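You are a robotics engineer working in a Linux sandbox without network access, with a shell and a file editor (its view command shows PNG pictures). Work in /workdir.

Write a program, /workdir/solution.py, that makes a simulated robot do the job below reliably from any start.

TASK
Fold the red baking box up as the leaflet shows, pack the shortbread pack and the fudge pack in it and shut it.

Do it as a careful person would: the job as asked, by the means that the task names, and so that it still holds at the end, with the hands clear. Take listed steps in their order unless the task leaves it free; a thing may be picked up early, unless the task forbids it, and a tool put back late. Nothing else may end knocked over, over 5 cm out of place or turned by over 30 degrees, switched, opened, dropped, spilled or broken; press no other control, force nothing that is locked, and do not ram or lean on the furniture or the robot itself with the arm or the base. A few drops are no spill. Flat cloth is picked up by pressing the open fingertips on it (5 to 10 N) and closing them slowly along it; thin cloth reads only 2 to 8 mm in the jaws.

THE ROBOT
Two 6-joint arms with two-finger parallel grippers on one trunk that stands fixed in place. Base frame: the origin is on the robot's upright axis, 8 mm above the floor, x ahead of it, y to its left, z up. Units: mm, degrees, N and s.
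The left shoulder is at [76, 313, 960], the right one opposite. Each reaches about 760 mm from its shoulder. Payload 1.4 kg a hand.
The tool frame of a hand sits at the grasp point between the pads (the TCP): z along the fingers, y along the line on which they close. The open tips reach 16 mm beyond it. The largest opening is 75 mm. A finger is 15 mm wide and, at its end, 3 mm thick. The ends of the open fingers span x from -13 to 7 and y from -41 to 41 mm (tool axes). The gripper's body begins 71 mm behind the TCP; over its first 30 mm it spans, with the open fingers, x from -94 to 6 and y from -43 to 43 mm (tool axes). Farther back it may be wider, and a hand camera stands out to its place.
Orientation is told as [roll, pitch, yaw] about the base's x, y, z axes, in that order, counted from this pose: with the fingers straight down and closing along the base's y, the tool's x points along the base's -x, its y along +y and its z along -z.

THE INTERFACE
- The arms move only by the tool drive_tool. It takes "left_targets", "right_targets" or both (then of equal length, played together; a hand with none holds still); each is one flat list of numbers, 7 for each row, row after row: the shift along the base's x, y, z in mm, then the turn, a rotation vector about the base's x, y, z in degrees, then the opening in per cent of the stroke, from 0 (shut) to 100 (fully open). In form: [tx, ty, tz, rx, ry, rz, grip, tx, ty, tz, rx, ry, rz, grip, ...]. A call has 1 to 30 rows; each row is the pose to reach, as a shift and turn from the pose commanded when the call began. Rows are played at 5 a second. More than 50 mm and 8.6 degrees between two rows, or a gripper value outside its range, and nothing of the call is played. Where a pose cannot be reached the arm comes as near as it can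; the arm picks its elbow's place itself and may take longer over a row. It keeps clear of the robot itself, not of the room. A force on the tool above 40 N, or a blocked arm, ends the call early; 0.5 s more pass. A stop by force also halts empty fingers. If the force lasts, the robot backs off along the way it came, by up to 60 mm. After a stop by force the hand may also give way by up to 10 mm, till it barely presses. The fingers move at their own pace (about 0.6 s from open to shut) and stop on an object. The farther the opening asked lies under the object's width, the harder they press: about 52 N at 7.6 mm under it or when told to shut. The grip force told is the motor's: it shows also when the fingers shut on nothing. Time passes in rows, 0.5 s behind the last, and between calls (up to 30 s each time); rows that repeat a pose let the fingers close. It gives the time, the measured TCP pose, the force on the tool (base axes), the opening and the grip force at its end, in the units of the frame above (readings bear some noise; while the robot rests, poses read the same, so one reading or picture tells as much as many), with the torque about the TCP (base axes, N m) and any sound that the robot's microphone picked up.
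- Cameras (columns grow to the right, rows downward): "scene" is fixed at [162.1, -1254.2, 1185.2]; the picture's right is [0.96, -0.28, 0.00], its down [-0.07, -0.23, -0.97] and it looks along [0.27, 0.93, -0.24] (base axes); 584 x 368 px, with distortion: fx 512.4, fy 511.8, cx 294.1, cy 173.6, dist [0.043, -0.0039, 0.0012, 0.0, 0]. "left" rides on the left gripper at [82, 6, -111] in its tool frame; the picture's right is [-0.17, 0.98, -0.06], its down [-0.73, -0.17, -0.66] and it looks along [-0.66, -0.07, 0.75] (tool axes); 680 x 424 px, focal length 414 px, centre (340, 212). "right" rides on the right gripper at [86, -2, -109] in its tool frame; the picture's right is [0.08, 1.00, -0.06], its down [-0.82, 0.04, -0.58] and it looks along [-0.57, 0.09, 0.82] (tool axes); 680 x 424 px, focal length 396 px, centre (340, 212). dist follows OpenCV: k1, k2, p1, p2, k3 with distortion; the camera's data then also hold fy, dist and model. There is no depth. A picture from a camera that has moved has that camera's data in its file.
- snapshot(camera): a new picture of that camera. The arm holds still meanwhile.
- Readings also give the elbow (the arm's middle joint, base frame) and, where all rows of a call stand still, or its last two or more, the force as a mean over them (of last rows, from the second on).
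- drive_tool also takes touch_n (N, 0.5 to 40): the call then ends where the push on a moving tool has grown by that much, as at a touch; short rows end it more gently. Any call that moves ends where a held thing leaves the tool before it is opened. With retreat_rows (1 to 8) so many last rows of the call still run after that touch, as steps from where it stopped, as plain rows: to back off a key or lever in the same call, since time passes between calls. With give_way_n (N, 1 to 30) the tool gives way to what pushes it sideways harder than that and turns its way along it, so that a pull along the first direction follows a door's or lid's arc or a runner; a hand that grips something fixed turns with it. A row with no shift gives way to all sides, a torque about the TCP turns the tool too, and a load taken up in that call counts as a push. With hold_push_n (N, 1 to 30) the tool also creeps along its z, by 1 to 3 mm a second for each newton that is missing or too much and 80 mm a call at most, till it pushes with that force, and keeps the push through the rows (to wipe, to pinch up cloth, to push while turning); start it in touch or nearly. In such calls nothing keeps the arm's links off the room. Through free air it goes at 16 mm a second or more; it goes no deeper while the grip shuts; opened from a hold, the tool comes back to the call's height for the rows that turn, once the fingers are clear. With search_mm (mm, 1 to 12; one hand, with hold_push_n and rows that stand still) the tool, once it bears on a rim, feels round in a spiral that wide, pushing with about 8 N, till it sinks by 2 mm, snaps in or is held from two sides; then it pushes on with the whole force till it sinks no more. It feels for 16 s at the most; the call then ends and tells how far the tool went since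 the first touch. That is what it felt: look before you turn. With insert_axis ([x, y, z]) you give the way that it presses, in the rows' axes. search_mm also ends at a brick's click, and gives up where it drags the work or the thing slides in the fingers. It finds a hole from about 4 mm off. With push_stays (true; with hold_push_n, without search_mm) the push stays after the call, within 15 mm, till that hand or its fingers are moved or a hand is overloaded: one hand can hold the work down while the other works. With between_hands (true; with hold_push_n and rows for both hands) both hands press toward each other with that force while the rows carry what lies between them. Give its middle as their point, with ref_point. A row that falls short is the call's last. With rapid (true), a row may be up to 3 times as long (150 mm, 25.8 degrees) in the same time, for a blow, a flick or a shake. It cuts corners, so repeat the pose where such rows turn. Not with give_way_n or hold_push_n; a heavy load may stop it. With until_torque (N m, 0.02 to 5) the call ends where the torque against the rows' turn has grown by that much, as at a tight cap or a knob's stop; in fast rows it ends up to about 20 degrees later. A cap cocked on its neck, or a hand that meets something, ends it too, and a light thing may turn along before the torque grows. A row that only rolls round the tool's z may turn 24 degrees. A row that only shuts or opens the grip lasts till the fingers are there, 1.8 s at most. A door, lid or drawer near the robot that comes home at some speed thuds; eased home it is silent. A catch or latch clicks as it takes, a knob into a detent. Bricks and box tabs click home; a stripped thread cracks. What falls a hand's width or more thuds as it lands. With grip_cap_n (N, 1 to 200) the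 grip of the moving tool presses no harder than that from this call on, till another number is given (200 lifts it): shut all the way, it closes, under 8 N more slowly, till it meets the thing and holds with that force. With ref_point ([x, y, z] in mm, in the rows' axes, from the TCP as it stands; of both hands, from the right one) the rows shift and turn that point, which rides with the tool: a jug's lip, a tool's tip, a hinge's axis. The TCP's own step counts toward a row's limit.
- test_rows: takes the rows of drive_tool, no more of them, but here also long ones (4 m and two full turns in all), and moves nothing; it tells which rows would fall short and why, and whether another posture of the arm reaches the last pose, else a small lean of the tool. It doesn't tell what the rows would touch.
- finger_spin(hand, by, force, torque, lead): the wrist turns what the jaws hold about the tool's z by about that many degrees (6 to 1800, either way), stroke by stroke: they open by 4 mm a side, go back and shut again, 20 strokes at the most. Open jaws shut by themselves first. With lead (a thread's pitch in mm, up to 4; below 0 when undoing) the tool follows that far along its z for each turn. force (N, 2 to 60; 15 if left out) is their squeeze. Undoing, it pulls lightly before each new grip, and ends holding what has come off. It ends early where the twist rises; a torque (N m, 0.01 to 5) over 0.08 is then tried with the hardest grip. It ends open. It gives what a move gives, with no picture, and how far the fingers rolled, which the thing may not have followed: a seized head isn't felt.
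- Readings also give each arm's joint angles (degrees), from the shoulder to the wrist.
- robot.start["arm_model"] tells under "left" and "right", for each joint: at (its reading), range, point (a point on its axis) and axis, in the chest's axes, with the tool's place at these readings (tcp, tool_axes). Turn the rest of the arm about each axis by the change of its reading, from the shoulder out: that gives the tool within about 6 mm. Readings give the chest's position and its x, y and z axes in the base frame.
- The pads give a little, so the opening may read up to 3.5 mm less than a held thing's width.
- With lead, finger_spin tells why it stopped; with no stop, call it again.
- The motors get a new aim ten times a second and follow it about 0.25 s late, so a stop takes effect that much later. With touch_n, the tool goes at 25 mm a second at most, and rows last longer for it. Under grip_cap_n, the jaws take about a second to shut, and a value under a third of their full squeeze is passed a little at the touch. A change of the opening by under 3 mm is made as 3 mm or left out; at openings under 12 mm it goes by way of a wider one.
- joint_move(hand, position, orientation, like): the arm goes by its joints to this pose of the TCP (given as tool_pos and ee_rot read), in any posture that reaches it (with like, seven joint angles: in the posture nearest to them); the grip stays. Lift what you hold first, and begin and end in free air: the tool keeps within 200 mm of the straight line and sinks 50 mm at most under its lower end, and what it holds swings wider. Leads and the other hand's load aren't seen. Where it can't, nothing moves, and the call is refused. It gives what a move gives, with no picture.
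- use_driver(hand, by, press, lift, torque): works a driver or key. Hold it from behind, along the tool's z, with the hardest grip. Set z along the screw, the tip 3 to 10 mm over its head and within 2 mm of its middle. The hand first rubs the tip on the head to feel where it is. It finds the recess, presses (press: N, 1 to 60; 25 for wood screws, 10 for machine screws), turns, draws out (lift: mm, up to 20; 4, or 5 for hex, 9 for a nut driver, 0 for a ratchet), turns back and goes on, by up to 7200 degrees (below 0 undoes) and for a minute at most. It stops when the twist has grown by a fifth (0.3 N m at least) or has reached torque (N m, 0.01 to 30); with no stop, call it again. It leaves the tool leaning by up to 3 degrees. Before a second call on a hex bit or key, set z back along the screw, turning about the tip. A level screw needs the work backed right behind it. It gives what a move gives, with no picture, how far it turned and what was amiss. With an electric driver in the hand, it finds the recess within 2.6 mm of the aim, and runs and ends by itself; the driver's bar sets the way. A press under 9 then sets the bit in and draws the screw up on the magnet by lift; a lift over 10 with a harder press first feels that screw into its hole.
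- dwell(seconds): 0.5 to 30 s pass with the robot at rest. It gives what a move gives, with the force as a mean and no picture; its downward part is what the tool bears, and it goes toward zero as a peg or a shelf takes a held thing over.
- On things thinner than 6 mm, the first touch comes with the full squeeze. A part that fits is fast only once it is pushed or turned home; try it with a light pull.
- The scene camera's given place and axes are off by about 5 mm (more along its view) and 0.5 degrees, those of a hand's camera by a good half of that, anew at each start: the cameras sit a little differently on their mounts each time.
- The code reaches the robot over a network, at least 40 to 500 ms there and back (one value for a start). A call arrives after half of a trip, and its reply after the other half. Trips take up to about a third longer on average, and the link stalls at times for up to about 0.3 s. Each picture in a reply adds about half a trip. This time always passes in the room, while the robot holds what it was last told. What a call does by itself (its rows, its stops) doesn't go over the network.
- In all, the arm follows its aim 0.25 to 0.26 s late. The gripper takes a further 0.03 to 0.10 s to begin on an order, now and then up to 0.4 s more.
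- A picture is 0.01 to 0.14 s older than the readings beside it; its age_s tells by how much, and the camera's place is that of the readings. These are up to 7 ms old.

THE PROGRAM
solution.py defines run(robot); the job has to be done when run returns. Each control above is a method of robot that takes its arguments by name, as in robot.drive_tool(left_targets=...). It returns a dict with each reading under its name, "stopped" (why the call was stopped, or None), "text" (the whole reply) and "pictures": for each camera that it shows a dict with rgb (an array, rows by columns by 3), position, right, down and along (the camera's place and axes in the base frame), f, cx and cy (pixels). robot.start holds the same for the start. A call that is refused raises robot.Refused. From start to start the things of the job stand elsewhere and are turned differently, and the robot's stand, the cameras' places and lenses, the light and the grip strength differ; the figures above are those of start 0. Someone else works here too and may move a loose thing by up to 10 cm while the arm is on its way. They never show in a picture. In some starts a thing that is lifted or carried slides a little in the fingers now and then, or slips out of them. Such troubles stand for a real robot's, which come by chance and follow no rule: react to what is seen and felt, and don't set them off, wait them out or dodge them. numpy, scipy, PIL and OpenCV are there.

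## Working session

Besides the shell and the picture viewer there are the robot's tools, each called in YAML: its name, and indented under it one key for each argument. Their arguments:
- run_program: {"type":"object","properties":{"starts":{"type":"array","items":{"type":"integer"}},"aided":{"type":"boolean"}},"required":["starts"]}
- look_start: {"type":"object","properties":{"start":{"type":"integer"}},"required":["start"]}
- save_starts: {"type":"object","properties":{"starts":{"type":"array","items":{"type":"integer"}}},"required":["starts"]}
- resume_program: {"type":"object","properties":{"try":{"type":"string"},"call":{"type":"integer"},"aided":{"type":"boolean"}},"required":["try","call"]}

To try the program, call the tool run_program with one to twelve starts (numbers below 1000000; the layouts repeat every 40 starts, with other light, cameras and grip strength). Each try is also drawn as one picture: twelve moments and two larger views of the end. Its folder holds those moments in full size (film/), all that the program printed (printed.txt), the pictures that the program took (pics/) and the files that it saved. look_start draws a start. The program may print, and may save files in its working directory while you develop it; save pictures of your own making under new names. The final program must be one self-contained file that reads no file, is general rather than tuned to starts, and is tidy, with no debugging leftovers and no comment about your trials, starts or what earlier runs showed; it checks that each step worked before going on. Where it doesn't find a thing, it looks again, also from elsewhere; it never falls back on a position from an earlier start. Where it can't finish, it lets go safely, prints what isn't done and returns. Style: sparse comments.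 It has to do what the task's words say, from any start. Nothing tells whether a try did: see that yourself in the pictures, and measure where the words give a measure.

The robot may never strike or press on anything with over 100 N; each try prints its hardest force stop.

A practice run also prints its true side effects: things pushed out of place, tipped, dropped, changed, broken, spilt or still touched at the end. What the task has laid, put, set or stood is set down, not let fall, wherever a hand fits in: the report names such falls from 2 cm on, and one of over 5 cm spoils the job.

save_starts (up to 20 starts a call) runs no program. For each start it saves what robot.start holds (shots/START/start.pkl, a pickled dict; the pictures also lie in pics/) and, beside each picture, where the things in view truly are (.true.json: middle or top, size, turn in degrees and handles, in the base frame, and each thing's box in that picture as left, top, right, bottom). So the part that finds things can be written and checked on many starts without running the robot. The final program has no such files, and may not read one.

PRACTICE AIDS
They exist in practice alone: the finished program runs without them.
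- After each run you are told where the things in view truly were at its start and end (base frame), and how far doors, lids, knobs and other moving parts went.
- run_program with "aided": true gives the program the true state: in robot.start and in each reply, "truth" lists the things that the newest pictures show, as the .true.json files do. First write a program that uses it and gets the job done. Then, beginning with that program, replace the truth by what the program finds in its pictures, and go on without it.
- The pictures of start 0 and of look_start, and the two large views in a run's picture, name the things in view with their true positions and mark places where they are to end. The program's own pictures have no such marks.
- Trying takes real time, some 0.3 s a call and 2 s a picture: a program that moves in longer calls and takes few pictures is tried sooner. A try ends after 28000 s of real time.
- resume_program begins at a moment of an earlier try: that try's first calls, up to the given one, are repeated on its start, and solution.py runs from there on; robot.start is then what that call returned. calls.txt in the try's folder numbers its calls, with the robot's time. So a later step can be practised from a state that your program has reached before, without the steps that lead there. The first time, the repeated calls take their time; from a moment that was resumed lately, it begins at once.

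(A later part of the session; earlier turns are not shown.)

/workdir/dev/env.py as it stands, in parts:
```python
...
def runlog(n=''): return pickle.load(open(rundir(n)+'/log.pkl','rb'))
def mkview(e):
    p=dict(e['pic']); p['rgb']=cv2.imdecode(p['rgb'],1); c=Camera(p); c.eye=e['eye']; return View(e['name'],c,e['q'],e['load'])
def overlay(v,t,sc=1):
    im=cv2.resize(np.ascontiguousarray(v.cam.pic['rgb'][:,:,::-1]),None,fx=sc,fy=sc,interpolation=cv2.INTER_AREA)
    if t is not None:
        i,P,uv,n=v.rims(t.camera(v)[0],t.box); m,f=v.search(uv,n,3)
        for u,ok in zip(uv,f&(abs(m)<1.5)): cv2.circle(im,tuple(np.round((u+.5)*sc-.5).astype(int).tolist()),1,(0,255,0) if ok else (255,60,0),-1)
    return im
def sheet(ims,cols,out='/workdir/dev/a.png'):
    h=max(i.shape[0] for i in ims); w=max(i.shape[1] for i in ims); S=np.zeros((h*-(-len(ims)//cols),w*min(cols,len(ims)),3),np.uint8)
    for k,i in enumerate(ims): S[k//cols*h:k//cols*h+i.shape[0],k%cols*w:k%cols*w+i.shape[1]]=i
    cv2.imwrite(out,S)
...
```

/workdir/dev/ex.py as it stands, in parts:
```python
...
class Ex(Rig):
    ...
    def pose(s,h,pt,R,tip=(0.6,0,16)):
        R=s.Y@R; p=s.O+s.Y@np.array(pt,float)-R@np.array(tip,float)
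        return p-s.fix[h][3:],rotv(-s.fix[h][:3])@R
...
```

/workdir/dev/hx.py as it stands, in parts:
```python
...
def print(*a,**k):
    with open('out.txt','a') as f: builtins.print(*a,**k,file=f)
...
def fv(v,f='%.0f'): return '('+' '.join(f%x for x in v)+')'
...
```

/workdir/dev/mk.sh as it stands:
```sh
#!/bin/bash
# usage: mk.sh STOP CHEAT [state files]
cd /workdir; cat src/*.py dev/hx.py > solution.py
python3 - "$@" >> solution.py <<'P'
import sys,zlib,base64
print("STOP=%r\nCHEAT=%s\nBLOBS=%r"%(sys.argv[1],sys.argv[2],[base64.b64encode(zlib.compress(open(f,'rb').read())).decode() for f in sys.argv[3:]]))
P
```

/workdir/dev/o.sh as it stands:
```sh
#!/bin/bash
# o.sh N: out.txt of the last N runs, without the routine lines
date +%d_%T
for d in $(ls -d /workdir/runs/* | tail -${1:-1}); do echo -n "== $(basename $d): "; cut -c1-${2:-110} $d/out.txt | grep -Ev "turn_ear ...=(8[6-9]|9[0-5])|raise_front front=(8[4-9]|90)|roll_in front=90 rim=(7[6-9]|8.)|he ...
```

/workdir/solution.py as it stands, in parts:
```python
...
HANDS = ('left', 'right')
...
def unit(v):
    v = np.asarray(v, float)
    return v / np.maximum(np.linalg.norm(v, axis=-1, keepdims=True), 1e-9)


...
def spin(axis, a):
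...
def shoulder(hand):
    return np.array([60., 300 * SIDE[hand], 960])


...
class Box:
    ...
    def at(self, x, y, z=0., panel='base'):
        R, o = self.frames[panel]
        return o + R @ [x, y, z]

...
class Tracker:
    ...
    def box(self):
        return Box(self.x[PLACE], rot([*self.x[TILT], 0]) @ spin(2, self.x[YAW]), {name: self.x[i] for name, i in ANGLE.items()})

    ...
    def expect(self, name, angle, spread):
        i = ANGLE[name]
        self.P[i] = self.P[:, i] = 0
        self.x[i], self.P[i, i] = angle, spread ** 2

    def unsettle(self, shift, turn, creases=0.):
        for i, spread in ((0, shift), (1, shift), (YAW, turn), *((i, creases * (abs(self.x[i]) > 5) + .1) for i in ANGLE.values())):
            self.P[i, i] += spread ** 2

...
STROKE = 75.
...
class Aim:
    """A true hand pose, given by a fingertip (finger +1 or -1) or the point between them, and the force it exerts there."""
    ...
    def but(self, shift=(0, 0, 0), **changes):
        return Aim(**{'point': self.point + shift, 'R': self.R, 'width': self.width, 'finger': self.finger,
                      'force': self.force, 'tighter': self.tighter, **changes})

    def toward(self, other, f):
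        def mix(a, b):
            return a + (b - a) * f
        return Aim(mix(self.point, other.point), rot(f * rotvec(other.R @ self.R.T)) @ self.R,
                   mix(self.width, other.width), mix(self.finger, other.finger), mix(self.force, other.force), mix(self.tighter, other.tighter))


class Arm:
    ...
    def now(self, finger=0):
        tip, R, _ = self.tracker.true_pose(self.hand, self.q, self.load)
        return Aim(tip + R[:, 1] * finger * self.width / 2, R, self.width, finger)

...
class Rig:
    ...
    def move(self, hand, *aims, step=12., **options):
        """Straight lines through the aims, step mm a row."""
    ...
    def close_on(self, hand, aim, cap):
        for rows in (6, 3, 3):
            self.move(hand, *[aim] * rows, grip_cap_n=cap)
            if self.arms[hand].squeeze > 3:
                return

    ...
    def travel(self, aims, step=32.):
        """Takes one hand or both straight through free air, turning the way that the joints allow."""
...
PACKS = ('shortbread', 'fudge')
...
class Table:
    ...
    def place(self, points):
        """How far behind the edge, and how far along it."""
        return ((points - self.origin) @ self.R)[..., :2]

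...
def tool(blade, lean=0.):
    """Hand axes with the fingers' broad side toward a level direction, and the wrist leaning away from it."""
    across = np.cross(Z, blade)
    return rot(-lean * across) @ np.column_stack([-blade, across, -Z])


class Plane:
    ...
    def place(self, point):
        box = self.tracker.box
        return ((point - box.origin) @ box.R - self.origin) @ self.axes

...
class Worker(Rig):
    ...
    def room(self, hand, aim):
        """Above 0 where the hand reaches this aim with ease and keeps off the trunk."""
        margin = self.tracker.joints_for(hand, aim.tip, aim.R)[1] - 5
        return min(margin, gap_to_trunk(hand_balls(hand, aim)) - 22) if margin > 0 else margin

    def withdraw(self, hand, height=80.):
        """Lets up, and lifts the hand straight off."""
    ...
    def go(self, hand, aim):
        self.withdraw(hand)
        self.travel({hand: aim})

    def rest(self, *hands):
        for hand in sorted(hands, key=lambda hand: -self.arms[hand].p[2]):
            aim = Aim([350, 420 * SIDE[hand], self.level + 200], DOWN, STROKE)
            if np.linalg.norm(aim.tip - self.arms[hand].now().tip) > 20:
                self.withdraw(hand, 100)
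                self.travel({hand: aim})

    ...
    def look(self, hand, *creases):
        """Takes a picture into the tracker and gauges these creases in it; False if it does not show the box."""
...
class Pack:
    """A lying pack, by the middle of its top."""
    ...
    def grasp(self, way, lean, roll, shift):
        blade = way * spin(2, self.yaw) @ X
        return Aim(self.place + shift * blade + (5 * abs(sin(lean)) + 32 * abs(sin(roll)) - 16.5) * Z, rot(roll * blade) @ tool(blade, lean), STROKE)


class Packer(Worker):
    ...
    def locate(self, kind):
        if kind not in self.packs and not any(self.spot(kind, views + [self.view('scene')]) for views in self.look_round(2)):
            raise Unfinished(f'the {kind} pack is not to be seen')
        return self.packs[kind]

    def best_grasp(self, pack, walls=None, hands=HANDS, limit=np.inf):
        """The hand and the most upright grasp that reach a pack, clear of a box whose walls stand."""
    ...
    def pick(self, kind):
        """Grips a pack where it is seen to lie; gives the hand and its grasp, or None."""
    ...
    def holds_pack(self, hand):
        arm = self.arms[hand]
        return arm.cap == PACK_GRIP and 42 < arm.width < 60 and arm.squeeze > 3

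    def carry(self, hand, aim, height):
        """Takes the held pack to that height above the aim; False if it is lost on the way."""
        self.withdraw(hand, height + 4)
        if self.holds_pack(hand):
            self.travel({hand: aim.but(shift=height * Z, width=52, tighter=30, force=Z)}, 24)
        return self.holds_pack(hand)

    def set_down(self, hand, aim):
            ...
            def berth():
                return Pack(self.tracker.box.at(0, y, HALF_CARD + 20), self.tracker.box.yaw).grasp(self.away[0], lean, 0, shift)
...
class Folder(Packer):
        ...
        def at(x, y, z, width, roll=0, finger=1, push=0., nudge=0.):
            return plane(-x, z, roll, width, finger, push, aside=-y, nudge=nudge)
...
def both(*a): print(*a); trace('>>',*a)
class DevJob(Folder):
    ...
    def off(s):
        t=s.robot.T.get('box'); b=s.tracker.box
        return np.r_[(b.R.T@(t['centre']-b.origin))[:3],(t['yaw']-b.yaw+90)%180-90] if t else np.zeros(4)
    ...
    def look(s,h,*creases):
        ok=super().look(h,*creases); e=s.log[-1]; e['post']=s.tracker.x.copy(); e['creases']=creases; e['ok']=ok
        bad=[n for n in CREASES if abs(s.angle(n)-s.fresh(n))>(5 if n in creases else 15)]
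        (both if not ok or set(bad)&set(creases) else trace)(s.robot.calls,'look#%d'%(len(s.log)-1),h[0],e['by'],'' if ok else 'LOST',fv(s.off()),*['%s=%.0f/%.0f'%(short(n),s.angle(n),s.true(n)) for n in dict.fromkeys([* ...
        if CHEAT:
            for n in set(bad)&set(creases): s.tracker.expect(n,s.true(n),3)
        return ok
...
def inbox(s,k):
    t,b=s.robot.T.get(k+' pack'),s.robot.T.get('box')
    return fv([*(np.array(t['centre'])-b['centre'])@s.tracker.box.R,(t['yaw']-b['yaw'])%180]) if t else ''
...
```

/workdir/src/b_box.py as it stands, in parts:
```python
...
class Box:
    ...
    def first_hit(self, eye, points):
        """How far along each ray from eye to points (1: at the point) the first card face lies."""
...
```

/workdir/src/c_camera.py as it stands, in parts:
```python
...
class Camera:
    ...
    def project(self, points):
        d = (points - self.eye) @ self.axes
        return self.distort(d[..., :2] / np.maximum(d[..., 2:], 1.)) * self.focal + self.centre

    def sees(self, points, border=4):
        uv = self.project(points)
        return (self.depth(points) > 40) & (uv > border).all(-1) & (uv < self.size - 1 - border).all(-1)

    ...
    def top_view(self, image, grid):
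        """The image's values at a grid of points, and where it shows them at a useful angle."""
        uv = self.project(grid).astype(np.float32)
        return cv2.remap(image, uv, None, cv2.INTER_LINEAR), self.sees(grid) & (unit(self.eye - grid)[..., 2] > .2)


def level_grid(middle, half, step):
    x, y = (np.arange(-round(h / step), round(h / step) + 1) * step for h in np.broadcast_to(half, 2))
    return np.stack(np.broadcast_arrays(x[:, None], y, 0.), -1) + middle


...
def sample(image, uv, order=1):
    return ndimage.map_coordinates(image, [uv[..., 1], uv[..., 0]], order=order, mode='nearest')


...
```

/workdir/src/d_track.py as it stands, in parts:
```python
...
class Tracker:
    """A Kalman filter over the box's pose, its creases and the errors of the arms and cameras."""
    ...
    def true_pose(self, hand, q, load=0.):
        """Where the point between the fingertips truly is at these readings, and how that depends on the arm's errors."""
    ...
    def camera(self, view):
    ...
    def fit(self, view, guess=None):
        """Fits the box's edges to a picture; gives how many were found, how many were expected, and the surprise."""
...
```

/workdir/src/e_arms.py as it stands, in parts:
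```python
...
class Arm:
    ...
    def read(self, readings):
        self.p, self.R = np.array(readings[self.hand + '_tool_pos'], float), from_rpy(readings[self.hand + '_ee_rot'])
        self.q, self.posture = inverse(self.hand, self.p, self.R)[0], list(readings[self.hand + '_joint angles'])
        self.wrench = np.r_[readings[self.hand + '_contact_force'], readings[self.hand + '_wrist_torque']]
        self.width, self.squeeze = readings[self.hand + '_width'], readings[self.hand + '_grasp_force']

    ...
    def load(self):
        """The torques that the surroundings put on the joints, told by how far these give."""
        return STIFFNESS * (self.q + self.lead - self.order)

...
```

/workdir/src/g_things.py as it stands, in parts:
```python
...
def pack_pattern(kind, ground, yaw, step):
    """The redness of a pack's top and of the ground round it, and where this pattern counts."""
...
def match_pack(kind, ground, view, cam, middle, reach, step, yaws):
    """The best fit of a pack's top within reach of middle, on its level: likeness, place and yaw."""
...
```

View /workdir/dev/a.png

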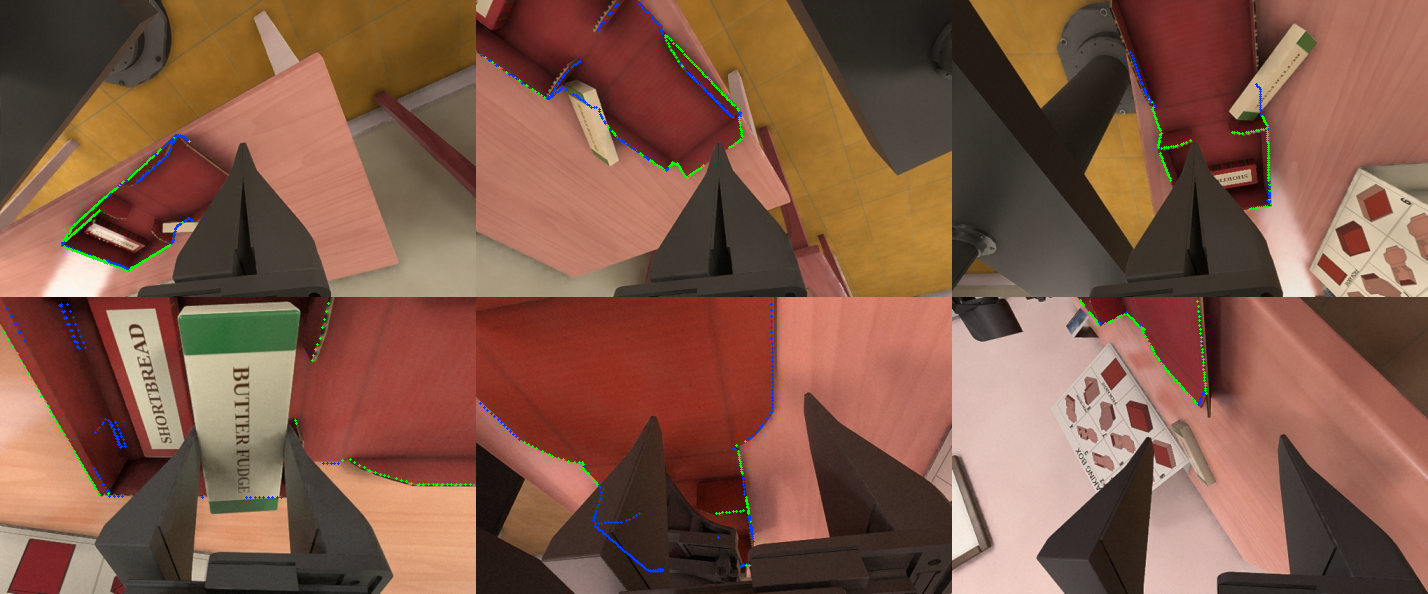

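```bash
cd /workdir && export OMP_NUM_THREADS=1 && ls runs/082_start87 runs/082_start88 | grep state_pack; sed -n '/^class Camera/,/^class View/p' src/c_camera.py; sed -n '/    def rims/,$p' src/c_camera.py; sed -n '/^class Tracker/,$p' src/d_track.py
```

```text
state_pack_372.pkl
state_pack_378.pkl
class Camera:
    def __init__(self, pic, eye=None, axes=None):
        self.pic = pic
        self.eye = np.array(pic['position'], float) if eye is None else eye
        self.axes = np.column_stack([pic['right'], pic['down'], pic['along']]) if axes is None else axes
        self.focal = np.array([pic['f'], pic.get('fy') or pic['f']])
        self.centre = np.array([pic['cx'], pic['cy']])
        self.size = np.array(pic['rgb'].shape[1::-1])

    def corrected(self, error, pivot):
        R = rot(error[:3])
        return Camera(self.pic, R @ (self.eye - pivot) + pivot + error[3:], R @ self.axes)

    def distort(self, xy):
        if self.pic.get('dist') is None:
            return xy
        k1, k2, p1, p2, k3 = self.pic['dist']
        x, y = xy[..., 0], xy[..., 1]
        r = np.minimum(x * x + y * y, 1.2)
        return np.stack([x * k + 2 * p1 * x * y + p2 * (r + 2 * x * x), y * k + p1 * (r + 2 * y * y) + 2 * p2 * x * y], -1)

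    def depth(self, points):
        return (points - self.eye) @ self.axes[:, 2]

    def project(self, points):
        d = (points - self.eye) @ self.axes
        return self.distort(d[..., :2] / np.maximum(d[..., 2:], 1.)) * self.focal + self.centre

    def sees(self, points, border=4):
        uv = self.project(points)
        return (self.depth(points) > 40) & (uv > border).all(-1) & (uv < self.size - 1 - border).all(-1)

    def normals(self, points, along, outward):
        """Pixels of points on lines, and the lines' normals in the picture."""
        uv = self.project(points)
        n = unit((self.project(points + along) - uv)[:, ::-1] * [1, -1])
        return uv, n * np.where(((self.project(points + outward) - uv) * n).sum(1) < 0, -1, 1)[:, None]

    def top_view(self, image, grid):
        """The image's values at a grid of points, and where it shows them at a useful angle."""
        uv = self.project(grid).astype(np.float32)
        return cv2.remap(image, uv, None, cv2.INTER_LINEAR), self.sees(grid) & (unit(self.eye - grid)[..., 2] > .2)


def level_grid(middle, half, step):
    x, y = (np.arange(-round(h / step), round(h / step) + 1) * step for h in np.broadcast_to(half, 2))
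    return np.stack(np.broadcast_arrays(x[:, None], y, 0.), -1) + middle


def correlate(image, template):
    return cv2.matchTemplate(np.float32(image), np.float32(template), cv2.TM_CCORR)


def sample(image, uv, order=1):
    return ndimage.map_coordinates(image, [uv[..., 1], uv[..., 0]], order=order, mode='nearest')


def peaks(response, weight=1.):
    """For each row the place of its best peak, between samples, and its height."""
    k = (response * weight)[:, 1:-1].argmax(1) + 1
    a, b, c = (response[np.arange(len(k)), k + d] for d in (-1, 0, 1))
    return k + np.clip(.5 * (a - c) / np.minimum(a - 2 * b + c, -1e-9), -1, 1), b


FINGER_END = np.array([[-19.1, 0, 0], [-4.8, 0, 16], [6.1, 0, 15.7], [6.1, 2.7, 15.7], [6.1, 7.6, -12]])


def mount_error(pic, p, R, width):
    """Shift (tool axes) of a hand camera from its given place, told by where it sees the fingertips."""
    cam = Camera(pic)
    red = cv2.GaussianBlur(pic['rgb'][..., 0].astype(np.float32), (0, 0), .8)
    gy, gx = np.gradient(np.sqrt(red))
    shifts = np.mgrid[-35:36, -35:36].reshape(2, -1, 1).transpose(1, 2, 0)
    found = []
    for s in (1, -1):
        corners = (FINGER_END + [0, width / 2, 0]) * [1, s, 1] @ R.T + p
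        marks = [(a + (b - a) * f, unit(b - a)) for a, b, n, inset in zip(corners, corners[1:], (10, 10, 4, 20), (.15, .15, .35, .15))
                 for f in np.linspace(inset, 1 - inset, n)]
        points, along = map(np.array, zip(*marks))
        uv = cam.project(points)
        n = unit((cam.project(points + along) - uv)[:, ::-1] * [s, -s])
        contrast = sample(gx, uv + shifts, 0) * n[:, 0] + sample(gy, uv + shifts, 0) * n[:, 1]
        uv = uv + shifts[np.tanh(2 * contrast).sum(1).argmax()]
        profile = sample(red, uv[:, None] + n[:, None] * np.arange(-3, 3.1, .5)[:, None], 3)
        found.append((points, uv + n * (peaks(np.gradient(profile, axis=1))[0] / 2 - 3)[:, None], n))
    points, seen, n = map(np.vstack, zip(*found))
    fit = least_squares(lambda d: np.r_[2 * ((cam.project(points - R @ d) - seen) * n).sum(1), d / 3], np.zeros(3), loss='soft_l1')
    return fit.x, np.percentile(abs(fit.fun), 75) / 2


class View:
    def rims(self, cam, box):
        """The samples at which a red face should border on something that is not red."""
        points, face, uv, n, ok = self.open_edges(cam, box)
        pixel = cam.depth(points)[:, None] / cam.focal[0]
        beside = points + n @ cam.axes[:, :2].T * pixel * 3
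        cut_width = ((cam.project(points - 2 * HALF_CARD * face) - uv) * n).sum(1)
        ok &= (unit(cam.eye - points) * face).sum(1) > .12
        ok &= np.isinf(box.first_hit(cam.eye, beside)) | (EDGE_CUT & (cut_width > 1.5) & (panel_at(EDGE_POINT + 4 * EDGE_NORMAL) < 0))
        return np.flatnonzero(ok), points[ok], uv[ok], n[ok]

    def search(self, uv, n, reach):
        steps = np.arange(-reach - 1, reach + 1.1, .5)
        profile = sample(self.red, uv[:, None] + n[:, None] * steps[:, None])
        fall = -ndimage.gaussian_filter1d(profile, 1.2 if reach < 8 else 3, axis=1, order=1, mode='nearest')
        k, height = peaks(fall, np.exp(-.5 * (steps / reach) ** 2))
        return steps[0] + k / 2, height > 2

    def steps(self, uv, n):
        """From -0.5 where the picture is even across these lines to 0.5 where it has a clear step."""
        across = uv[:, None] + n[:, None] * np.arange(-2., 2.1)[:, None]
        profiles = np.stack([sample(self.light[..., c], across) for c in (0, 1)])
        return np.tanh(abs(profiles[..., 2:] - profiles[..., :-2]).max((0, 2)) / .1) - .5
class Tracker:
    """A Kalman filter over the box's pose, its creases and the errors of the arms and cameras."""

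    def __init__(self):
        self.x = np.r_[np.zeros(26), ARM_MEAN, ARM_MEAN]
        self.P = np.diag(np.r_[20, 20, 12, .1, .1, 4, np.full(14, .3), .5, .5, .5, 6, 6, 6, ARM_SPREAD, ARM_SPREAD] ** 2)
        self.posture = {}

    @property
    def box(self):
        return Box(self.x[PLACE], rot([*self.x[TILT], 0]) @ spin(2, self.x[YAW]), {name: self.x[i] for name, i in ANGLE.items()})

    def doubt(self, index):
        return np.sqrt(self.P[index, index])

    def expect(self, name, angle, spread):
        i = ANGLE[name]
        self.P[i] = self.P[:, i] = 0
        self.x[i], self.P[i, i] = angle, spread ** 2

    def unsettle(self, shift, turn, creases=0.):
        for i, spread in ((0, shift), (1, shift), (YAW, turn), *((i, creases * (abs(self.x[i]) > 5) + .1) for i in ANGLE.values())):
            self.P[i, i] += spread ** 2

    def true_pose(self, hand, q, load=0.):
        """Where the point between the fingertips truly is at these readings, and how that depends on the arm's errors."""
        e, foot = self.x[ERRORS[hand]], shoulder(hand)
        torque = weight_torques(hand, q) + load
        p, R, axes, points = forward(hand, q + e[:6] + e[6:12] * torque)
        tip = p + R @ TIP
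        joints = twist(axes, points, tip)
        slope = np.hstack([joints, joints * torque, twist(np.eye(3), foot, tip), np.eye(6)[:, 3:], twist(R.T, tip, tip), np.eye(6)])
        return rot(e[12:15]) @ (tip - foot) + foot + e[15:18] + e[24:], rot(e[12:15] + e[21:24]) @ R, slope

    def joints_for(self, hand, tip, R):
        """The readings at which the unloaded hand truly has this pose, and their margin."""
        e, foot = self.x[ERRORS[hand]], shoulder(hand)
        R = rot(-e[12:15] - e[21:24]) @ R
        q, margin = inverse(hand, rot(-e[12:15]) @ (tip - foot - e[15:18] - e[24:]) + foot - R @ TIP, R)
        read = q - e[:6]
        read = read - e[6:12] * weight_torques(hand, read)
        return read, min(np.minimum(read - LOW, HIGH - read).min(), margin if q[2] < LOW[2] else np.inf)

    def camera(self, view):
        if view.name == 'scene':
            error = self.x[ERRORS['scene']]
            return view.cam.corrected(error, view.cam.eye), view.cam.eye, np.eye(6)
        p, R, _, _ = forward(view.name, view.q)
        tip, true_R, slope = self.true_pose(view.name, view.q, view.load)
        turn = rotvec(true_R @ rot(self.x[ERRORS[view.name]][18:21]) @ R.T)
        return view.cam.corrected(np.r_[turn, tip - p - R @ TIP], p + R @ TIP), tip, slope

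    def moved(self, hand, q):
        """The local part of an arm's error fades as the arm leaves the posture in which it was seen."""
        keep = np.exp(-np.linalg.norm(q - self.posture.get(hand, q)) / 40)
        local = ERRORS[hand][21:]
        self.x[local] *= keep
        self.P[local] *= keep
        self.P[:, local] *= keep
        self.P[local, local] += (1.02 - keep ** 2) * ARM_SPREAD[21:] ** 2
        self.posture[hand] = q

    def touch(self, hand, q, load, point, height):
        """Takes in that this point of the hand lies at a height above the base."""
        box, (tip, _, slope) = self.box, self.true_pose(hand, q, load)
        row = np.zeros(len(self.x))
        row[ERRORS[hand]] = np.r_[np.radians(np.cross(point - tip, Z)), Z] @ slope
        row[:6] = -np.r_[Z, np.radians(np.cross(point - box.origin, Z))]
        miss, spread = height - (point - box.origin) @ box.R[:, 2], row @ self.P @ row + .5
        if miss ** 2 < 12 * spread + 4:
            gain = self.P @ row / spread
            self.x, self.P = self.x + gain * miss, self.P - np.outer(gain, gain) * spread

    def edge_equations(self, view, reach, guess=None):
        """How the edges in the view move with the state, and how far off they are found, or lie on a guessed box."""
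        box = self.box
        cam, pivot, slope = self.camera(view)
        index, points, uv, n = view.rims(cam, guess or box)
        pull = np.stack([((cam.project(points + e) - uv) * n).sum(1) * 10 for e in .1 * np.eye(3)], 1)
        A = np.zeros((len(index), len(self.x)))
        A[:, :6] = np.hstack([pull, np.radians(np.cross(points - (guess or box).origin, pull))])
        A[:, ERRORS[view.name]] = -np.hstack([np.radians(np.cross(points - pivot, pull)), pull]) @ slope
        if guess:
            return A, A[:, :6] @ [*(guess.origin - box.origin), 0, 0, wrap(guess.yaw - box.yaw)], np.ones(len(index), bool)
        for k, name in enumerate(CREASES):
            middle, _, axis = box.crease(name)
            A[:, ANGLE[name]] = HANGS[EDGE_PANEL[index], k] * np.radians(np.cross(points - middle, pull) @ axis)
        return (A, *view.search(uv, n, reach))

    def fit(self, view, guess=None):
        """Fits the box's edges to a picture; gives how many were found, how many were expected, and the surprise."""
        prior, trust = self.x.copy(), np.linalg.inv(self.P)
        for reach in (20, 28, 20) * bool(guess) + (14, 10, 7, 5, 4, 3, 3):
            A, miss, found = self.edge_equations(view, reach / (2 if view.name == 'scene' and reach > 6 else 1), guess)
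            scale = max(.6, reach / 5)
            weight = found / (1 + (not guess) * (miss / scale) ** 2) / (2.5 * scale) ** 2
            information = trust + A.T @ (A * weight[:, None])
            self.x, guess = self.x + np.linalg.solve(information, A.T @ (weight * miss) + trust @ (prior - self.x)), None
        self.P = np.linalg.inv(information)
        return (found & (abs(miss) < 1.5)).sum(), len(miss), (self.x - prior) @ trust @ (self.x - prior)

    def match(self, views, reach, turns, inertia=0.):
        """The box at the place within reach, and the turn, at which it covers the most red and the least else."""
        box, step, half = self.box, 4., 420
        shifts = level_grid(0, reach, step)
        score = -inertia * np.hypot(np.linalg.norm(shifts, axis=2), 3 * turns[:, None, None])
        for view in views:
            cam = self.camera(view)[0]
            red = np.prod(cam.top_view(view.card, level_grid(box.origin, half + reach, step)), 0)
            score += [correlate(red, box.placed(*box.origin[:2], box.yaw + turn).shadow(cam.eye, half, step)) for turn in turns]
        k, i, j = np.unravel_index(score.argmax(), score.shape)
        return box.placed(*(box.origin + shifts[i, j])[:2], box.yaw + turns[k])

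    def follow(self, view):
        """Takes in a picture, in which the box may have moved; gives the count of its edges found, 0 if it does not fit."""
        x, P = self.x, self.P
        guess = self.match([view], 128, np.arange(-24, 25, 3), .5)
        best = (0, 0, x, P)
        for start, slack in ((None, 0), (guess, 0), (guess, 1)):
            self.x, self.P = x.copy(), P.copy()
            self.unsettle(40 * slack, 8 * slack)
            found, expected, surprise = self.fit(view, start)
            merit = found - .3 * (expected - found) - surprise / 2 - 15 * slack
            if found > max(20, .5 * expected) and merit > best[0]:
                best = (merit, found, self.x, self.P)
        _, found, self.x, self.P = best
        return found

    def gauge(self, view, name, angles):
        """The one of these angles of a crease at which its panels fit the picture best."""
        box, cam = self.box, self.camera(view)[0]
        own = HANGS[EDGE_PANEL, CREASES.index(name)] & EDGE_CUT
        red = np.prod(cam.top_view(view.card, level_grid(box.origin, 420, 3.)), 0)

        def score(folds):
            trial = box.folded(folds)
            _, _, uv, n, ok = view.open_edges(cam, trial)
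            return view.steps(uv[ok & own], n[ok & own]).sum() + (red * trial.shadow(cam.eye, 420, 3.)).sum() / 25
        splayed = {ear: 0 for ear in CREASES if PANELS[ear][0] == name and box.angle[ear] < -10}
        return max(({**ears, name: angle} for angle in angles for ears in [{}] + [splayed] * bool(splayed)), key=score)[name]
```

```bash
cd /workdir && export OMP_NUM_THREADS=1 && cat > dev/x_drop.py <<'E'

def circle(s,hand,point):
    out=unit((point-shoulder(hand))*[1,1,0])
    for turn in (-70,0,70):
        blade=spin(2,turn)@out
        for back in range(0,200,20):
            aim=Aim([*(point-30*blade-back*out)[:2],s.level+150],tool(blade),STROKE)
            if s.room(hand,aim)>0: break
        s.go(hand,aim); s.look(hand); yield s.last_view
def pack(s):
    rng=np.random.default_rng(SEED); s.rest(*HANDS); s.tracker.unsettle(3,1.5); s.tracker.expect('back',1,2)
    for kind,y in zip(sorted(PACKS,key=lambda kind:s.locate(kind).place[1]*s.away[0]),(-29,39)):
        held=s.pick(kind) or s.pick(kind); home=s.packs[kind]; hand,(way,lean,_,_)=held
        for n in range(6):
            b=s.tracker.box; berth=Pack(b.at(0,y,21.5),b.yaw).grasp(s.away[0],lean,0,0); start=home.grasp(way,lean,0,0)
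            d=rng.uniform(15,170); f=1-d/np.linalg.norm(berth.point-start.point)
            if not s.carry(hand,start.toward(berth,f),66): break
            s.move(hand,*[s.arms[hand].aim.but(width=60,tighter=0)]*2,grip_cap_n=200); s.withdraw(hand,150)
            i=len(s.log); list(circle(s,hand,s.arms[hand].now().point)); t=s.robot.T[kind+' pack']
            both(s.robot.calls,'drop#%d'%i,kind,'d=%.0f'%d,inbox(s,kind))
            c=np.array(t['centre'])-s.tracker.box.R@s.off()[:3]; p=Pack(c+[0,0,10],t['yaw']); plan=s.best_grasp(p,None,[hand]); lean=plan[1][1]
            aim=p.grasp(*plan[1]); s.travel({hand:aim.but(shift=70*Z)}); s.move(hand,aim,step=7); s.close_on(hand,aim.but(width=52,tighter=30),10)
            if not s.holds_pack(hand): both('no hold %.0f'%s.arms[hand].width); s.move(hand,aim,grip_cap_n=200); break
        else:
            s.carry(hand,berth,66); s.set_down(hand,Pack(b.at(0,y,21.5),b.yaw).grasp(s.away[0],lean,0,0))
        s.rest(hand)
DevJob.pack=pack
E
ls runs/082_start8[78]/state_pack*; dev/mk.sh shut 0 runs/082_start8[78]/state_pack*; cat dev/x_drop.py >> solution.py; echo SEED=1 >> solution.py
```

```text
runs/082_start87/state_pack_372.pkl
runs/082_start88/state_pack_378.pkl
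```

resume_program:
  try: "082_start87"
  call: 372
  aided: true

```text
start 87: the program ran to its end; ended at 820 s after 41 calls; force stops 0; side effects: baking shortbread was dropped, not set down; shortbread pack was let fall 7 cm into its place; fudge pack was let fall 4 cm into its place; picture: runs/083_start87/film.png
truly, at the start (base frame, mm): red baking box middle [456.0, -155.0, 735.0], turned 11.0 degrees; shortbread pack middle [413.0, -555.0, 743.0], turned -156.0 degrees; red baking box inside top [456.0, -154.0, 736.0], turned 11.0 degrees; fudge pack middle [485.0, 279.0, 743.0], turned 110.0 degrees; red baking box left front ear middle [369.0, -291.0, 735.0], turned to -0.0 degrees (shut 90.0, open 0.0); red baking box left side middle [347.0, -176.0, 735.0], turned to 0.0 degrees (shut 90.0, open 0.0); red baking box front wall middle [477.0, -269.0, 735.0], turned to -0.0 degrees (shut 90.0, open 0.0); red baking box wall top middle [482.0, -296.0, 735.0], turned to -0.0 degrees (shut 90.0, open 0.0); red baking box left back ear middle [326.0, -63.0, 735.0], turned to 0.0 degrees (shut 90.0, open 0.0); red baking box lid flap middle [394.0, 171.0, 735.0], turned to 0.0 degrees (shut 90.0, open 0.0); red baking box inner wall middle [487.0, -322.0, 735.0], turned to 0.0 degrees (shut 90.0, open 0.0); red baking box back wall middle [434.0, -42.0, 735.0], turned to -0.0 degrees (shut 90.0, open 0.0); red baking box right front ear middle [586.0, -250.0, 735.0], turned to -0.0 degrees (shut 90.0, open 0.0); red baking box right side middle [565.0, -135.0, 735.0], turned to 0.0 degrees (shut 90.0, open 0.0); red baking box left lid wing middle [314.0, 51.0, 735.0], turned to 0.0 degrees (shut 90.0, open 0.0); red baking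 box lid middle [414.0, 67.0, 735.0], turned to 0.0 degrees (shut 90.0, open 0.0)
truly, at the end (base frame, mm): red baking box middle [384.0, -26.0, 736.0], turned 2.0 degrees; shortbread pack middle [400.0, -149.0, 743.0], turned -179.0 degrees; red baking box inside top [384.0, -24.0, 738.0], turned 2.0 degrees; fudge pack middle [484.0, 151.0, 760.0], turned -125.0 degrees; red baking box lid flap middle [373.0, 296.0, 752.0], turned to 60.4 degrees (shut 90.0, open 0.0); red baking box left lid wing middle [296.0, 201.0, 754.0], turned to 94.0 degrees (shut 90.0, open 0.0); red baking box lid middle [376.0, 200.0, 735.0], turned to -0.0 degrees (shut 90.0, open 0.0); red baking box right lid wing middle [456.0, 206.0, 754.0], turned to 95.7 degrees (shut 90.0, open 0.0); red baking box wall top middle [387.0, -114.0, 785.0], turned to 89.6 degrees (shut 90.0, open 0.0); red baking box front wall middle [387.0, -118.0, 761.0], turned to 89.4 degrees (shut 90.0, open 0.0); red baking box back wall middle [380.0, 90.0, 735.0], turned to 0.7 degrees (shut 90.0, open 0.0); leaflet middle [723.0, -315.0, 866.0], turned -97.0 degrees; red baking box left back ear middle [321.0, 60.0, 759.0], turned to 90.3 degrees (shut 90.0, open 0.0); red baking box right back ear middle [441.0, 64.0, 759.0], turned to 91.4 degrees (shut 90.0, open 0.0); christmas card middle [699.0, -608.0, 793.0], turned -121.0 degrees; red baking box left side middle [297.0, -29.0, 760.0], turned to 89.3 degrees (shut 90.0, open 0.0)
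truly, parts that move: red baking box left front ear turns from 90 (shut) to 0 (open) degrees: -0 at the start, -35.7 to 172 on the way, 89.6 at the end; red baking box left side turns from 90 (shut) to 0 (open) degrees: 0 at the start, 0 to 149.8 on the way, 89.3 at the end; red baking box front wall turns from 90 (shut) to 0 (open) degrees: -0 at the start, -0.1 to 90.5 on the way, 89.4 at the end; red baking box wall top turns from 90 (shut) to 0 (open) degrees: -0 at the start, -0 to 97.4 on the way, 89.6 at the end; red baking box left back ear turns from 90 (shut) to 0 (open) degrees: 0 at the start, -35.7 to 172 on the way, 90.3 at the end; red baking box lid flap turns from 90 (shut) to 0 (open) degrees: 0 at the start, 0 to 112.7 on the way, 60.4 at the end; red baking box inner wall turns from 90 (shut) to 0 (open) degrees: 0 at the start, 0 to 109.4 on the way, 89.5 at the end; red baking box back wall turns from 90 (shut) to 0 (open) degrees: -0 at the start, -0 to 86.6 on the way, 0.7 at the end
```

resume_program:
  try: "082_start88"
  call: 378
  aided: true

```text
start 88: the program ran to its end; ended at 837 s after 108 calls; force stops 0; side effects: baking shortbread was dropped, not set down; baking fudge was dropped, not set down; shortbread pack was let fall 5 cm into its place; fudge pack was let fall 5 cm into its place; picture: runs/084_start88/film.png
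truly, at the start (base frame, mm): red baking box middle [533.0, 206.0, 749.0], turned 156.0 degrees; shortbread pack middle [423.0, 441.0, 758.0], turned -175.0 degrees; red baking box inside top [532.0, 204.0, 751.0], turned 156.0 degrees; fudge pack middle [613.0, -307.0, 758.0], turned -61.0 degrees; red baking box right lid wing middle [346.0, 38.0, 749.0], turned to 0.0 degrees (shut 90.0, open 0.0); red baking box right back ear middle [385.0, 146.0, 749.0], turned to 0.0 degrees (shut 90.0, open 0.0); red baking box right side middle [432.0, 251.0, 749.0], turned to 0.0 degrees (shut 90.0, open 0.0); red baking box lid flap middle [396.0, -97.0, 749.0], turned to 0.0 degrees (shut 90.0, open 0.0); red baking box lid middle [439.0, 0.0, 749.0], turned to 0.0 degrees (shut 90.0, open 0.0); red baking box right front ear middle [481.0, 358.0, 749.0], turned to -0.0 degrees (shut 90.0, open 0.0); red baking box back wall middle [485.0, 100.0, 749.0], turned to -0.0 degrees (shut 90.0, open 0.0); red baking box left lid wing middle [530.0, -45.0, 749.0], turned to 0.0 degrees (shut 90.0, open 0.0); red baking box front wall middle [581.0, 311.0, 749.0], turned to -0.0 degrees (shut 90.0, open 0.0); red baking box wall top middle [592.0, 336.0, 749.0], turned to -0.0 degrees (shut 90.0, open 0.0); red baking box inner wall middle [603.0, 360.0, 749.0], turned to 0.0 degrees (shut 90.0, open 0.0); red baking box left back ear middle [586.0, 55.0, 749.0], turned to 0.0 degrees (shut 90.0, open 0.0)
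truly, at the end (base frame, mm): red baking box middle [323.0, 39.0, 760.0], turned -158.0 degrees; shortbread pack middle [380.0, 167.0, 758.0], turned -175.0 degrees; red baking box inside top [323.0, 38.0, 762.0], turned -158.0 degrees; fudge pack middle [413.0, -58.0, 761.0], turned -151.0 degrees; red baking box lid flap middle [442.0, -259.0, 766.0], turned to 59.4 degrees (shut 90.0, open 0.0); red baking box right lid wing middle [332.0, -203.0, 768.0], turned to 92.6 degrees (shut 90.0, open 0.0); red baking box lid middle [407.0, -170.0, 749.0], turned to -0.0 degrees (shut 90.0, open 0.0); red baking box wall top middle [292.0, 116.0, 819.0], turned to 93.4 degrees (shut 90.0, open 0.0); red baking box front wall middle [290.0, 121.0, 795.0], turned to 89.4 degrees (shut 90.0, open 0.0); red baking box inner wall middle [292.0, 115.0, 794.0], turned to 85.7 degrees (shut 90.0, open 0.0); red baking box left lid wing middle [484.0, -142.0, 768.0], turned to 90.3 degrees (shut 90.0, open 0.0); red baking box right front ear middle [238.0, 97.0, 794.0], turned to 89.6 degrees (shut 90.0, open 0.0); red baking box left side middle [404.0, 69.0, 784.0], turned to 89.5 degrees (shut 90.0, open 0.0); red baking box right back ear middle [302.0, -68.0, 773.0], turned to 86.5 degrees (shut 90.0, open 0.0); red baking box back wall middle [365.0, -67.0, 749.0], turned to 6.9 degrees (shut 90.0, open 0.0); red baking box left back ear middle [413.0, -25.0, 773.0], turned to 83.2 degrees (shut 90.0, open 0.0)
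truly, parts that move: red baking box right lid wing turns from 90 (shut) to 0 (open) degrees: 0 at the start, 0 to 172 on the way, 92.6 at the end; red baking box right back ear turns from 90 (shut) to 0 (open) degrees: 0 at the start, -36.1 to 166.5 on the way, 86.5 at the end; red baking box right side turns from 90 (shut) to 0 (open) degrees: 0 at the start, 0 to 150.1 on the way, 91.2 at the end; red baking box lid flap turns from 90 (shut) to 0 (open) degrees: 0 at the start, 0 to 116.4 on the way, 59.4 at the end; red baking box lid turns from 90 (shut) to 0 (open) degrees: 0 at the start, -1.5 to 10.5 on the way, -0 at the end; red baking box right front ear turns from 90 (shut) to 0 (open) degrees: -0 at the start, -36.1 to 171.4 on the way, 89.6 at the end; red baking box back wall turns from 90 (shut) to 0 (open) degrees: -0 at the start, -0 to 86.9 on the way, 6.9 at the end; red baking box left lid wing turns from 90 (shut) to 0 (open) degrees: 0 at the start, 0 to 172 on the way, 90.3 at the end
```

```bash
cd /workdir && dev/o.sh 2
```

```text
04_21:37:50
== 083_start87: 392 drop#1 shortbread d=94 (14 -120 8 179)|no hold 61|! 409 stopped in (left hand): held thing left tool; commanded pose is now m|END t=819 calls=413 pics=5|
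== 084_start88: 397 look#2 l LOST (3 1 0 0)|399 drop#1 shortbread d=94 (0 -122 9 1)|no hold 23|425 drop#5 fudge d=162 (-127 153 30 57)|438 drop#8 fudge d=37 (-29 69 54 15)|453 drop#11 fudge d=162 (-112 164 33 41)|466 drop#14 fudge d=63 (-48 122 11 6)|478 look#18 r LOST (6 -3 11 1)|480 drop#17 fudge d=81 (-50 123 1 7)|no hold 40|END t=837 calls=486 pics=20|
```

```bash
cd /workdir && export OMP_NUM_THREADS=1 && cat > dev/t2.py <<'E'
exec(open('/workdir/dev/env.py').read())
ims=[]
for r,idx in (('083',(1,2,3)),('084',(1,2,3,5,6,7,8,9,10,14,15,16))):
  L=runlog(r)
  for i in idx:
    e=L[i]; ims.append(overlay(mkview(e),None,.55))
sheet(ims,3)
E
python3 dev/t2.py
```

```text
(no output)
```

View /workdir/dev/a.png

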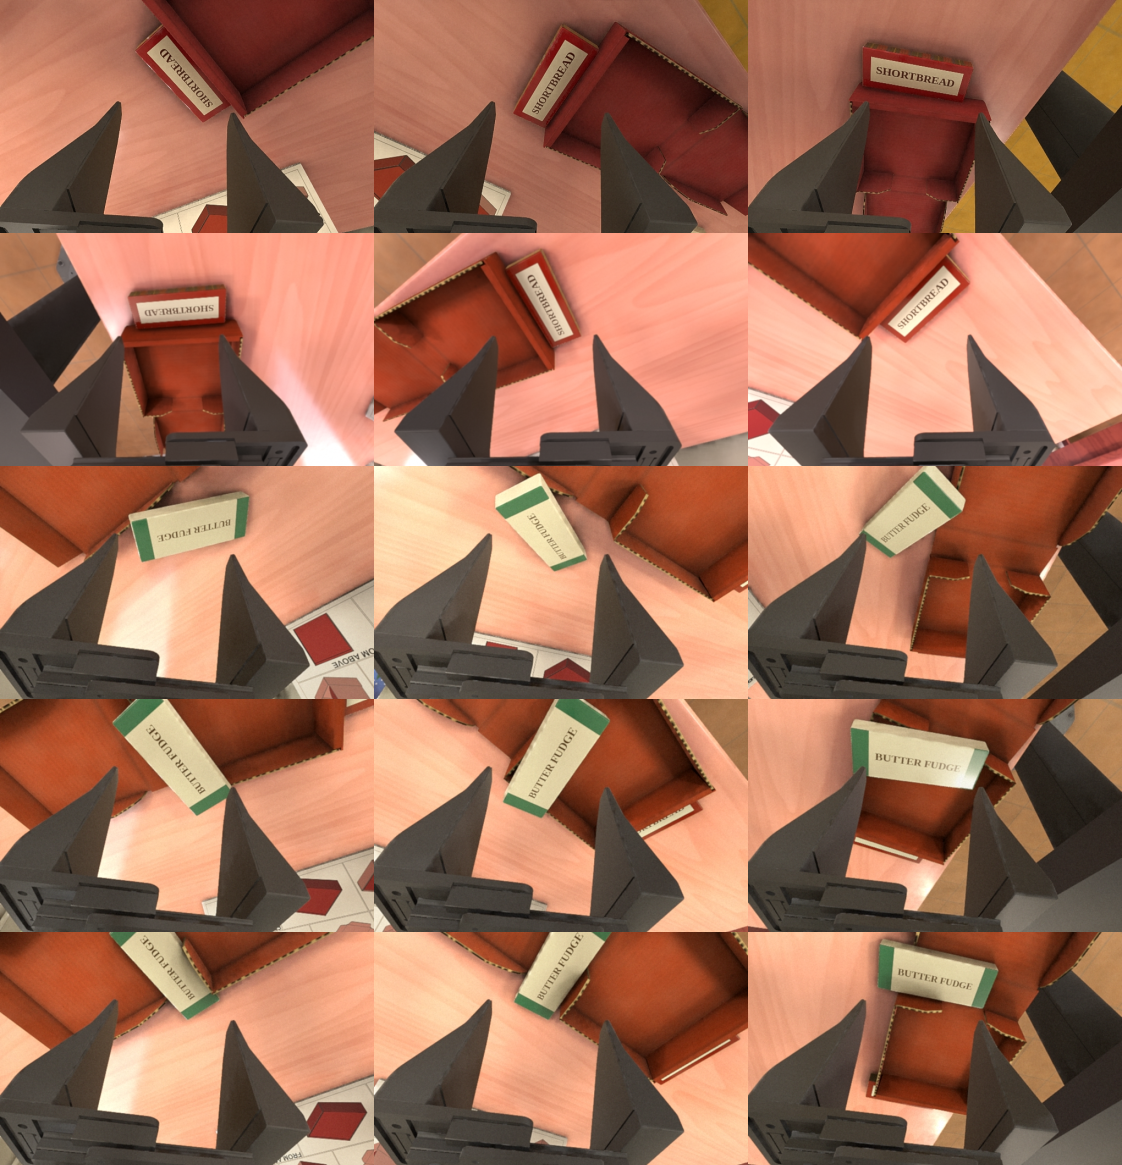

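```bash
cd /workdir && export OMP_NUM_THREADS=1 && cat > dev/t3.py <<'E'
exec(open('/workdir/dev/env.py').read())
import time
from scipy.optimize import minimize
def fit_fallen(kind, sights, middle):
    pattern, mask = pack_pattern(kind, .35, 0, 3.)
    pattern, flat = pattern[mask > .5], level_grid(0, 84, 3.)[mask > .5]
    def axes(pose): return spin(2, pose[3]) @ spin(1, pose[4]) @ spin(0, pose[5])
    def misfit(pose):
        points, scores = (flat @ axes(pose).T + pose[:3])[None], []
        for view, cam in sights:
            (tone,), (shown,) = cam.top_view(view.tone, points)
            shown &= cam.top_view(view.dark, points)[0][0] == 0
            (tt, tp), (_, pp) = np.cov(tone, pattern, aweights=shown + 1e-6)
            scores.append(tp / np.sqrt((tt + .004) * max(pp, pattern.var())) * min(1, 1.6 * shown.mean()))
        return -np.mean(sorted(scores)[-2:])
    guesses = [match_pack(kind, .35, view, cam, middle + height * Z, 110, 4., np.arange(0, 180, 7.5))[1:] for view, cam in sights for height in (22, 42, 64)]
    guesses = sorted(([*place, yaw, *tilt] for place, yaw in guesses for tilt in ((0, 0), (22, 0), (-22, 0), (0, 35), (0, -35))), key=misfit)[:8]
    best = min((minimize(misfit, pose, method='Nelder-Mead', tol=.05, options={'initial_simplex': pose + 8 * np.eye(7, 6)}) for pose in guesses), key=lambda fit: fit.fun)
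    return -best.fun, best.x[:3], axes(best.x), best.x[3:]
for r,idx in (('083',(1,)),('084',(1,5,8,11,14,17))):
  L=runlog(r)
  for i in idx:
    S=[]
    for e in L[i:i+3]:
        t=Tracker(); t.x=e['post']; v=mkview(e); S.append((v,t.camera(v)[0]))
    kind=PACKS[i>1]; tr=e['truth'][kind+' pack']; off=np.array(e['truth']['box']['centre'])-t.box.origin
    for k in PACKS:
        t0=time.time(); l,p,R,a=fit_fallen(k,S,np.array([*tr['centre'][:2],t.x[2]-1.5])+[20,-20,0])
        print(r,i,k,'*' if k==kind else ' ','%.2f'%l,fv(p-10*R[:,2]+off-tr['centre']),fv([(a[0]-tr['yaw']+90)%180-90,*a[1:]]),'%.1fs'%(time.time()-t0))
E
python3 dev/t3.py; cat > dev/t4.py <<'E'
exec(open('/workdir/dev/env.py').read())
rows=[]
for d in sorted(glob.glob('/workdir/runs/07[789]*')+glob.glob('/workdir/runs/08[02]*')):
    L=pickle.load(open(d+'/log.pkl','rb'))
    for name in ('left','right','scene'):
        W,C=[],[]
        for e in [e for e in L if e['name']==name and ('post' in e or name=='scene')][::4]:
            t=Tracker(); t.x=e.get('post',L[11]['x']); v=mkview(e); cam=t.camera(v)[0]; b=t.box
            g=level_grid([470,0,b.origin[2]],(130,400),8).reshape(-1,3); uv=cam.project(g); ok=cam.sees(g)&(sample(v.hidden,uv,0)==0); hit=np.isfinite(b.first_hit(cam.eye,g)); to=sample(v.tone,uv)
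            if (ok&~hit).sum()>30 and (ok&hit).sum()>30: W.append(np.median(to[ok&~hit])); C.append(np.percentile(to[ok&hit],30))
        if W: rows.append((max(W),np.median(W),min(C),np.median(C),d[-2:],name))
for r in sorted(rows)[-9:]+sorted(rows,key=lambda r:r[2])[:7]: print('wood max %.2f med %.2f card min %.2f med %.2f %s %s'%r)
E
python3 dev/t4.py
```

```text
083 1 shortbread * 0.85 (-1 5 0) (0 -1 5) 2.3s
083 1 fudge   0.41 (-35 56 4) (-88 -3 -0) 1.7s
084 1 shortbread * 0.87 (-0 -3 -4) (-0 -2 -2) 2.6s
084 1 fudge   0.43 (34 52 4) (85 5 14) 2.1s
084 5 shortbread   0.65 (-18 -43 -20) (-81 -36 -5) 2.2s
084 5 fudge * 0.87 (-3 -1 2) (-1 21 -0) 2.2s
084 8 shortbread   0.63 (-53 -9 -62) (80 30 31) 2.1s
084 8 fudge * 0.86 (-1 2 -3) (0 -6 -3) 3.0s
084 11 shortbread   0.62 (-37 -48 -7) (80 -27 27) 1.8s
084 11 fudge * 0.84 (-1 -1 1) (-0 24 0) 2.7s
084 14 shortbread   0.54 (-6 2 27) (-0 -2 3) 1.8s
084 14 fudge * 0.82 (-0 0 -2) (-1 0 1) 3.1s
084 17 shortbread   0.60 (-46 -42 -19) (-84 35 1) 2.2s
084 17 fudge * 0.86 (8 -25 9) (-0 0 6) 2.5s
wood max 0.41 med 0.36 card min 0.80 med 0.83 88 left
wood max 0.41 med 0.39 card min 0.82 med 0.85 73 right
wood max 0.41 med 0.40 card min 0.15 med 1.12 90 right
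wood max 0.42 med 0.40 card min 0.14 med 0.93 81 left
wood max 0.42 med 0.40 card min 0.14 med 0.96 73 left
wood max 0.43 med 0.43 card min 0.97 med 0.97 65 scene
wood max 0.43 med 0.41 card min 0.83 med 0.85 87 right
wood max 0.45 med 0.45 card min 1.15 med 1.15 90 scene
wood max 0.48 med 0.47 card min 0.33 med 0.92 89 left
wood max 0.36 med 0.33 card min -0.29 med 0.72 86 left
wood max 0.11 med 0.08 card min 0.04 med 0.71 75 right
wood max 0.22 med 0.21 card min 0.10 med 0.83 78 left
wood max 0.34 med 0.32 card min 0.11 med 0.86 74 right
wood max 0.16 med 0.15 card min 0.11 med 0.90 84 right
wood max 0.42 med 0.40 card min 0.14 med 0.93 81 left
wood max 0.42 med 0.40 card min 0.14 med 0.96 73 left
```

```bash
cd /workdir && export OMP_NUM_THREADS=1 && cat > dev/t4.py <<'E'
exec(open('/workdir/dev/env.py').read())
from multiprocessing import Pool
def one(r):
    L=runlog(r); out=[]
    for i,e in enumerate(L):
        if 'post' not in e or e['creases']: continue
        v=mkview(e); res=[]
        rgb=np.exp(v.light)-8; wood=np.median(np.r_[v.tone[(v.hidden == 0) & (v.tone < .6)], .3])
        for k in (1.35,max(1.35,np.exp(wood)*1.05)):
            v.red=rgb[...,0]-k*rgb[...,1]; t=Tracker(); t.x=e['x'].copy(); t.P=e['P'].copy(); t.unsettle(1.5,.7,2); f,n,s=t.fit(v); res.append((f/max(n,1),t.true_pose(e['name'],e['q'],e['load'])[0]-t.box.origin))
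        out.append((res[0][0],res[1][0],np.linalg.norm(res[0][1]-res[1][1]),i))
    o=np.array(out); return '%s frac %.2f->%.2f min %.2f->%.2f diff med %.2f max %.1f low %s'%(r,o[:,0].mean(),o[:,1].mean(),o[:,0].min(),o[:,1].min(),np.median(o[:,2]),o[:,2].max(),[(int(x[3]),L[int(x[3])]['by'].split(':')[0],round(x[0],2),round(x[1],2)) for x in o if min(x[:2])<.58])
for l in Pool(2).map(one,['082_start89','082_start90','082_start87','082_start81','080_start73','082_start88']): print(l.replace('np.float64',''))
E
python3 dev/t4.py
```

```text
082_start89 frac 0.83->0.83 min 0.49->0.56 diff med 0.07 max 0.7 low [(51, 'pinch', (0.49), (0.58)), (61, 'bend', (0.57), (0.56))]
082_start90 frac 0.93->0.92 min 0.68->0.68 diff med 0.09 max 0.4 low []
082_start87 frac 0.94->0.92 min 0.81->0.81 diff med 0.10 max 0.5 low []
082_start81 frac 0.90->0.89 min 0.22->0.21 diff med 0.11 max 1.1 low [(13, 'arrange', (0.22), (0.21))]
080_start73 frac 0.90->0.89 min 0.19->0.19 diff med 0.12 max 0.5 low [(15, 'arrange', (0.19), (0.19))]
082_start88 frac 0.89->0.89 min 0.27->0.24 diff med 0.06 max 6.5 low [(15, 'arrange', (0.27), (0.24)), (73, 'tuck', (0.57), (0.57))]
```

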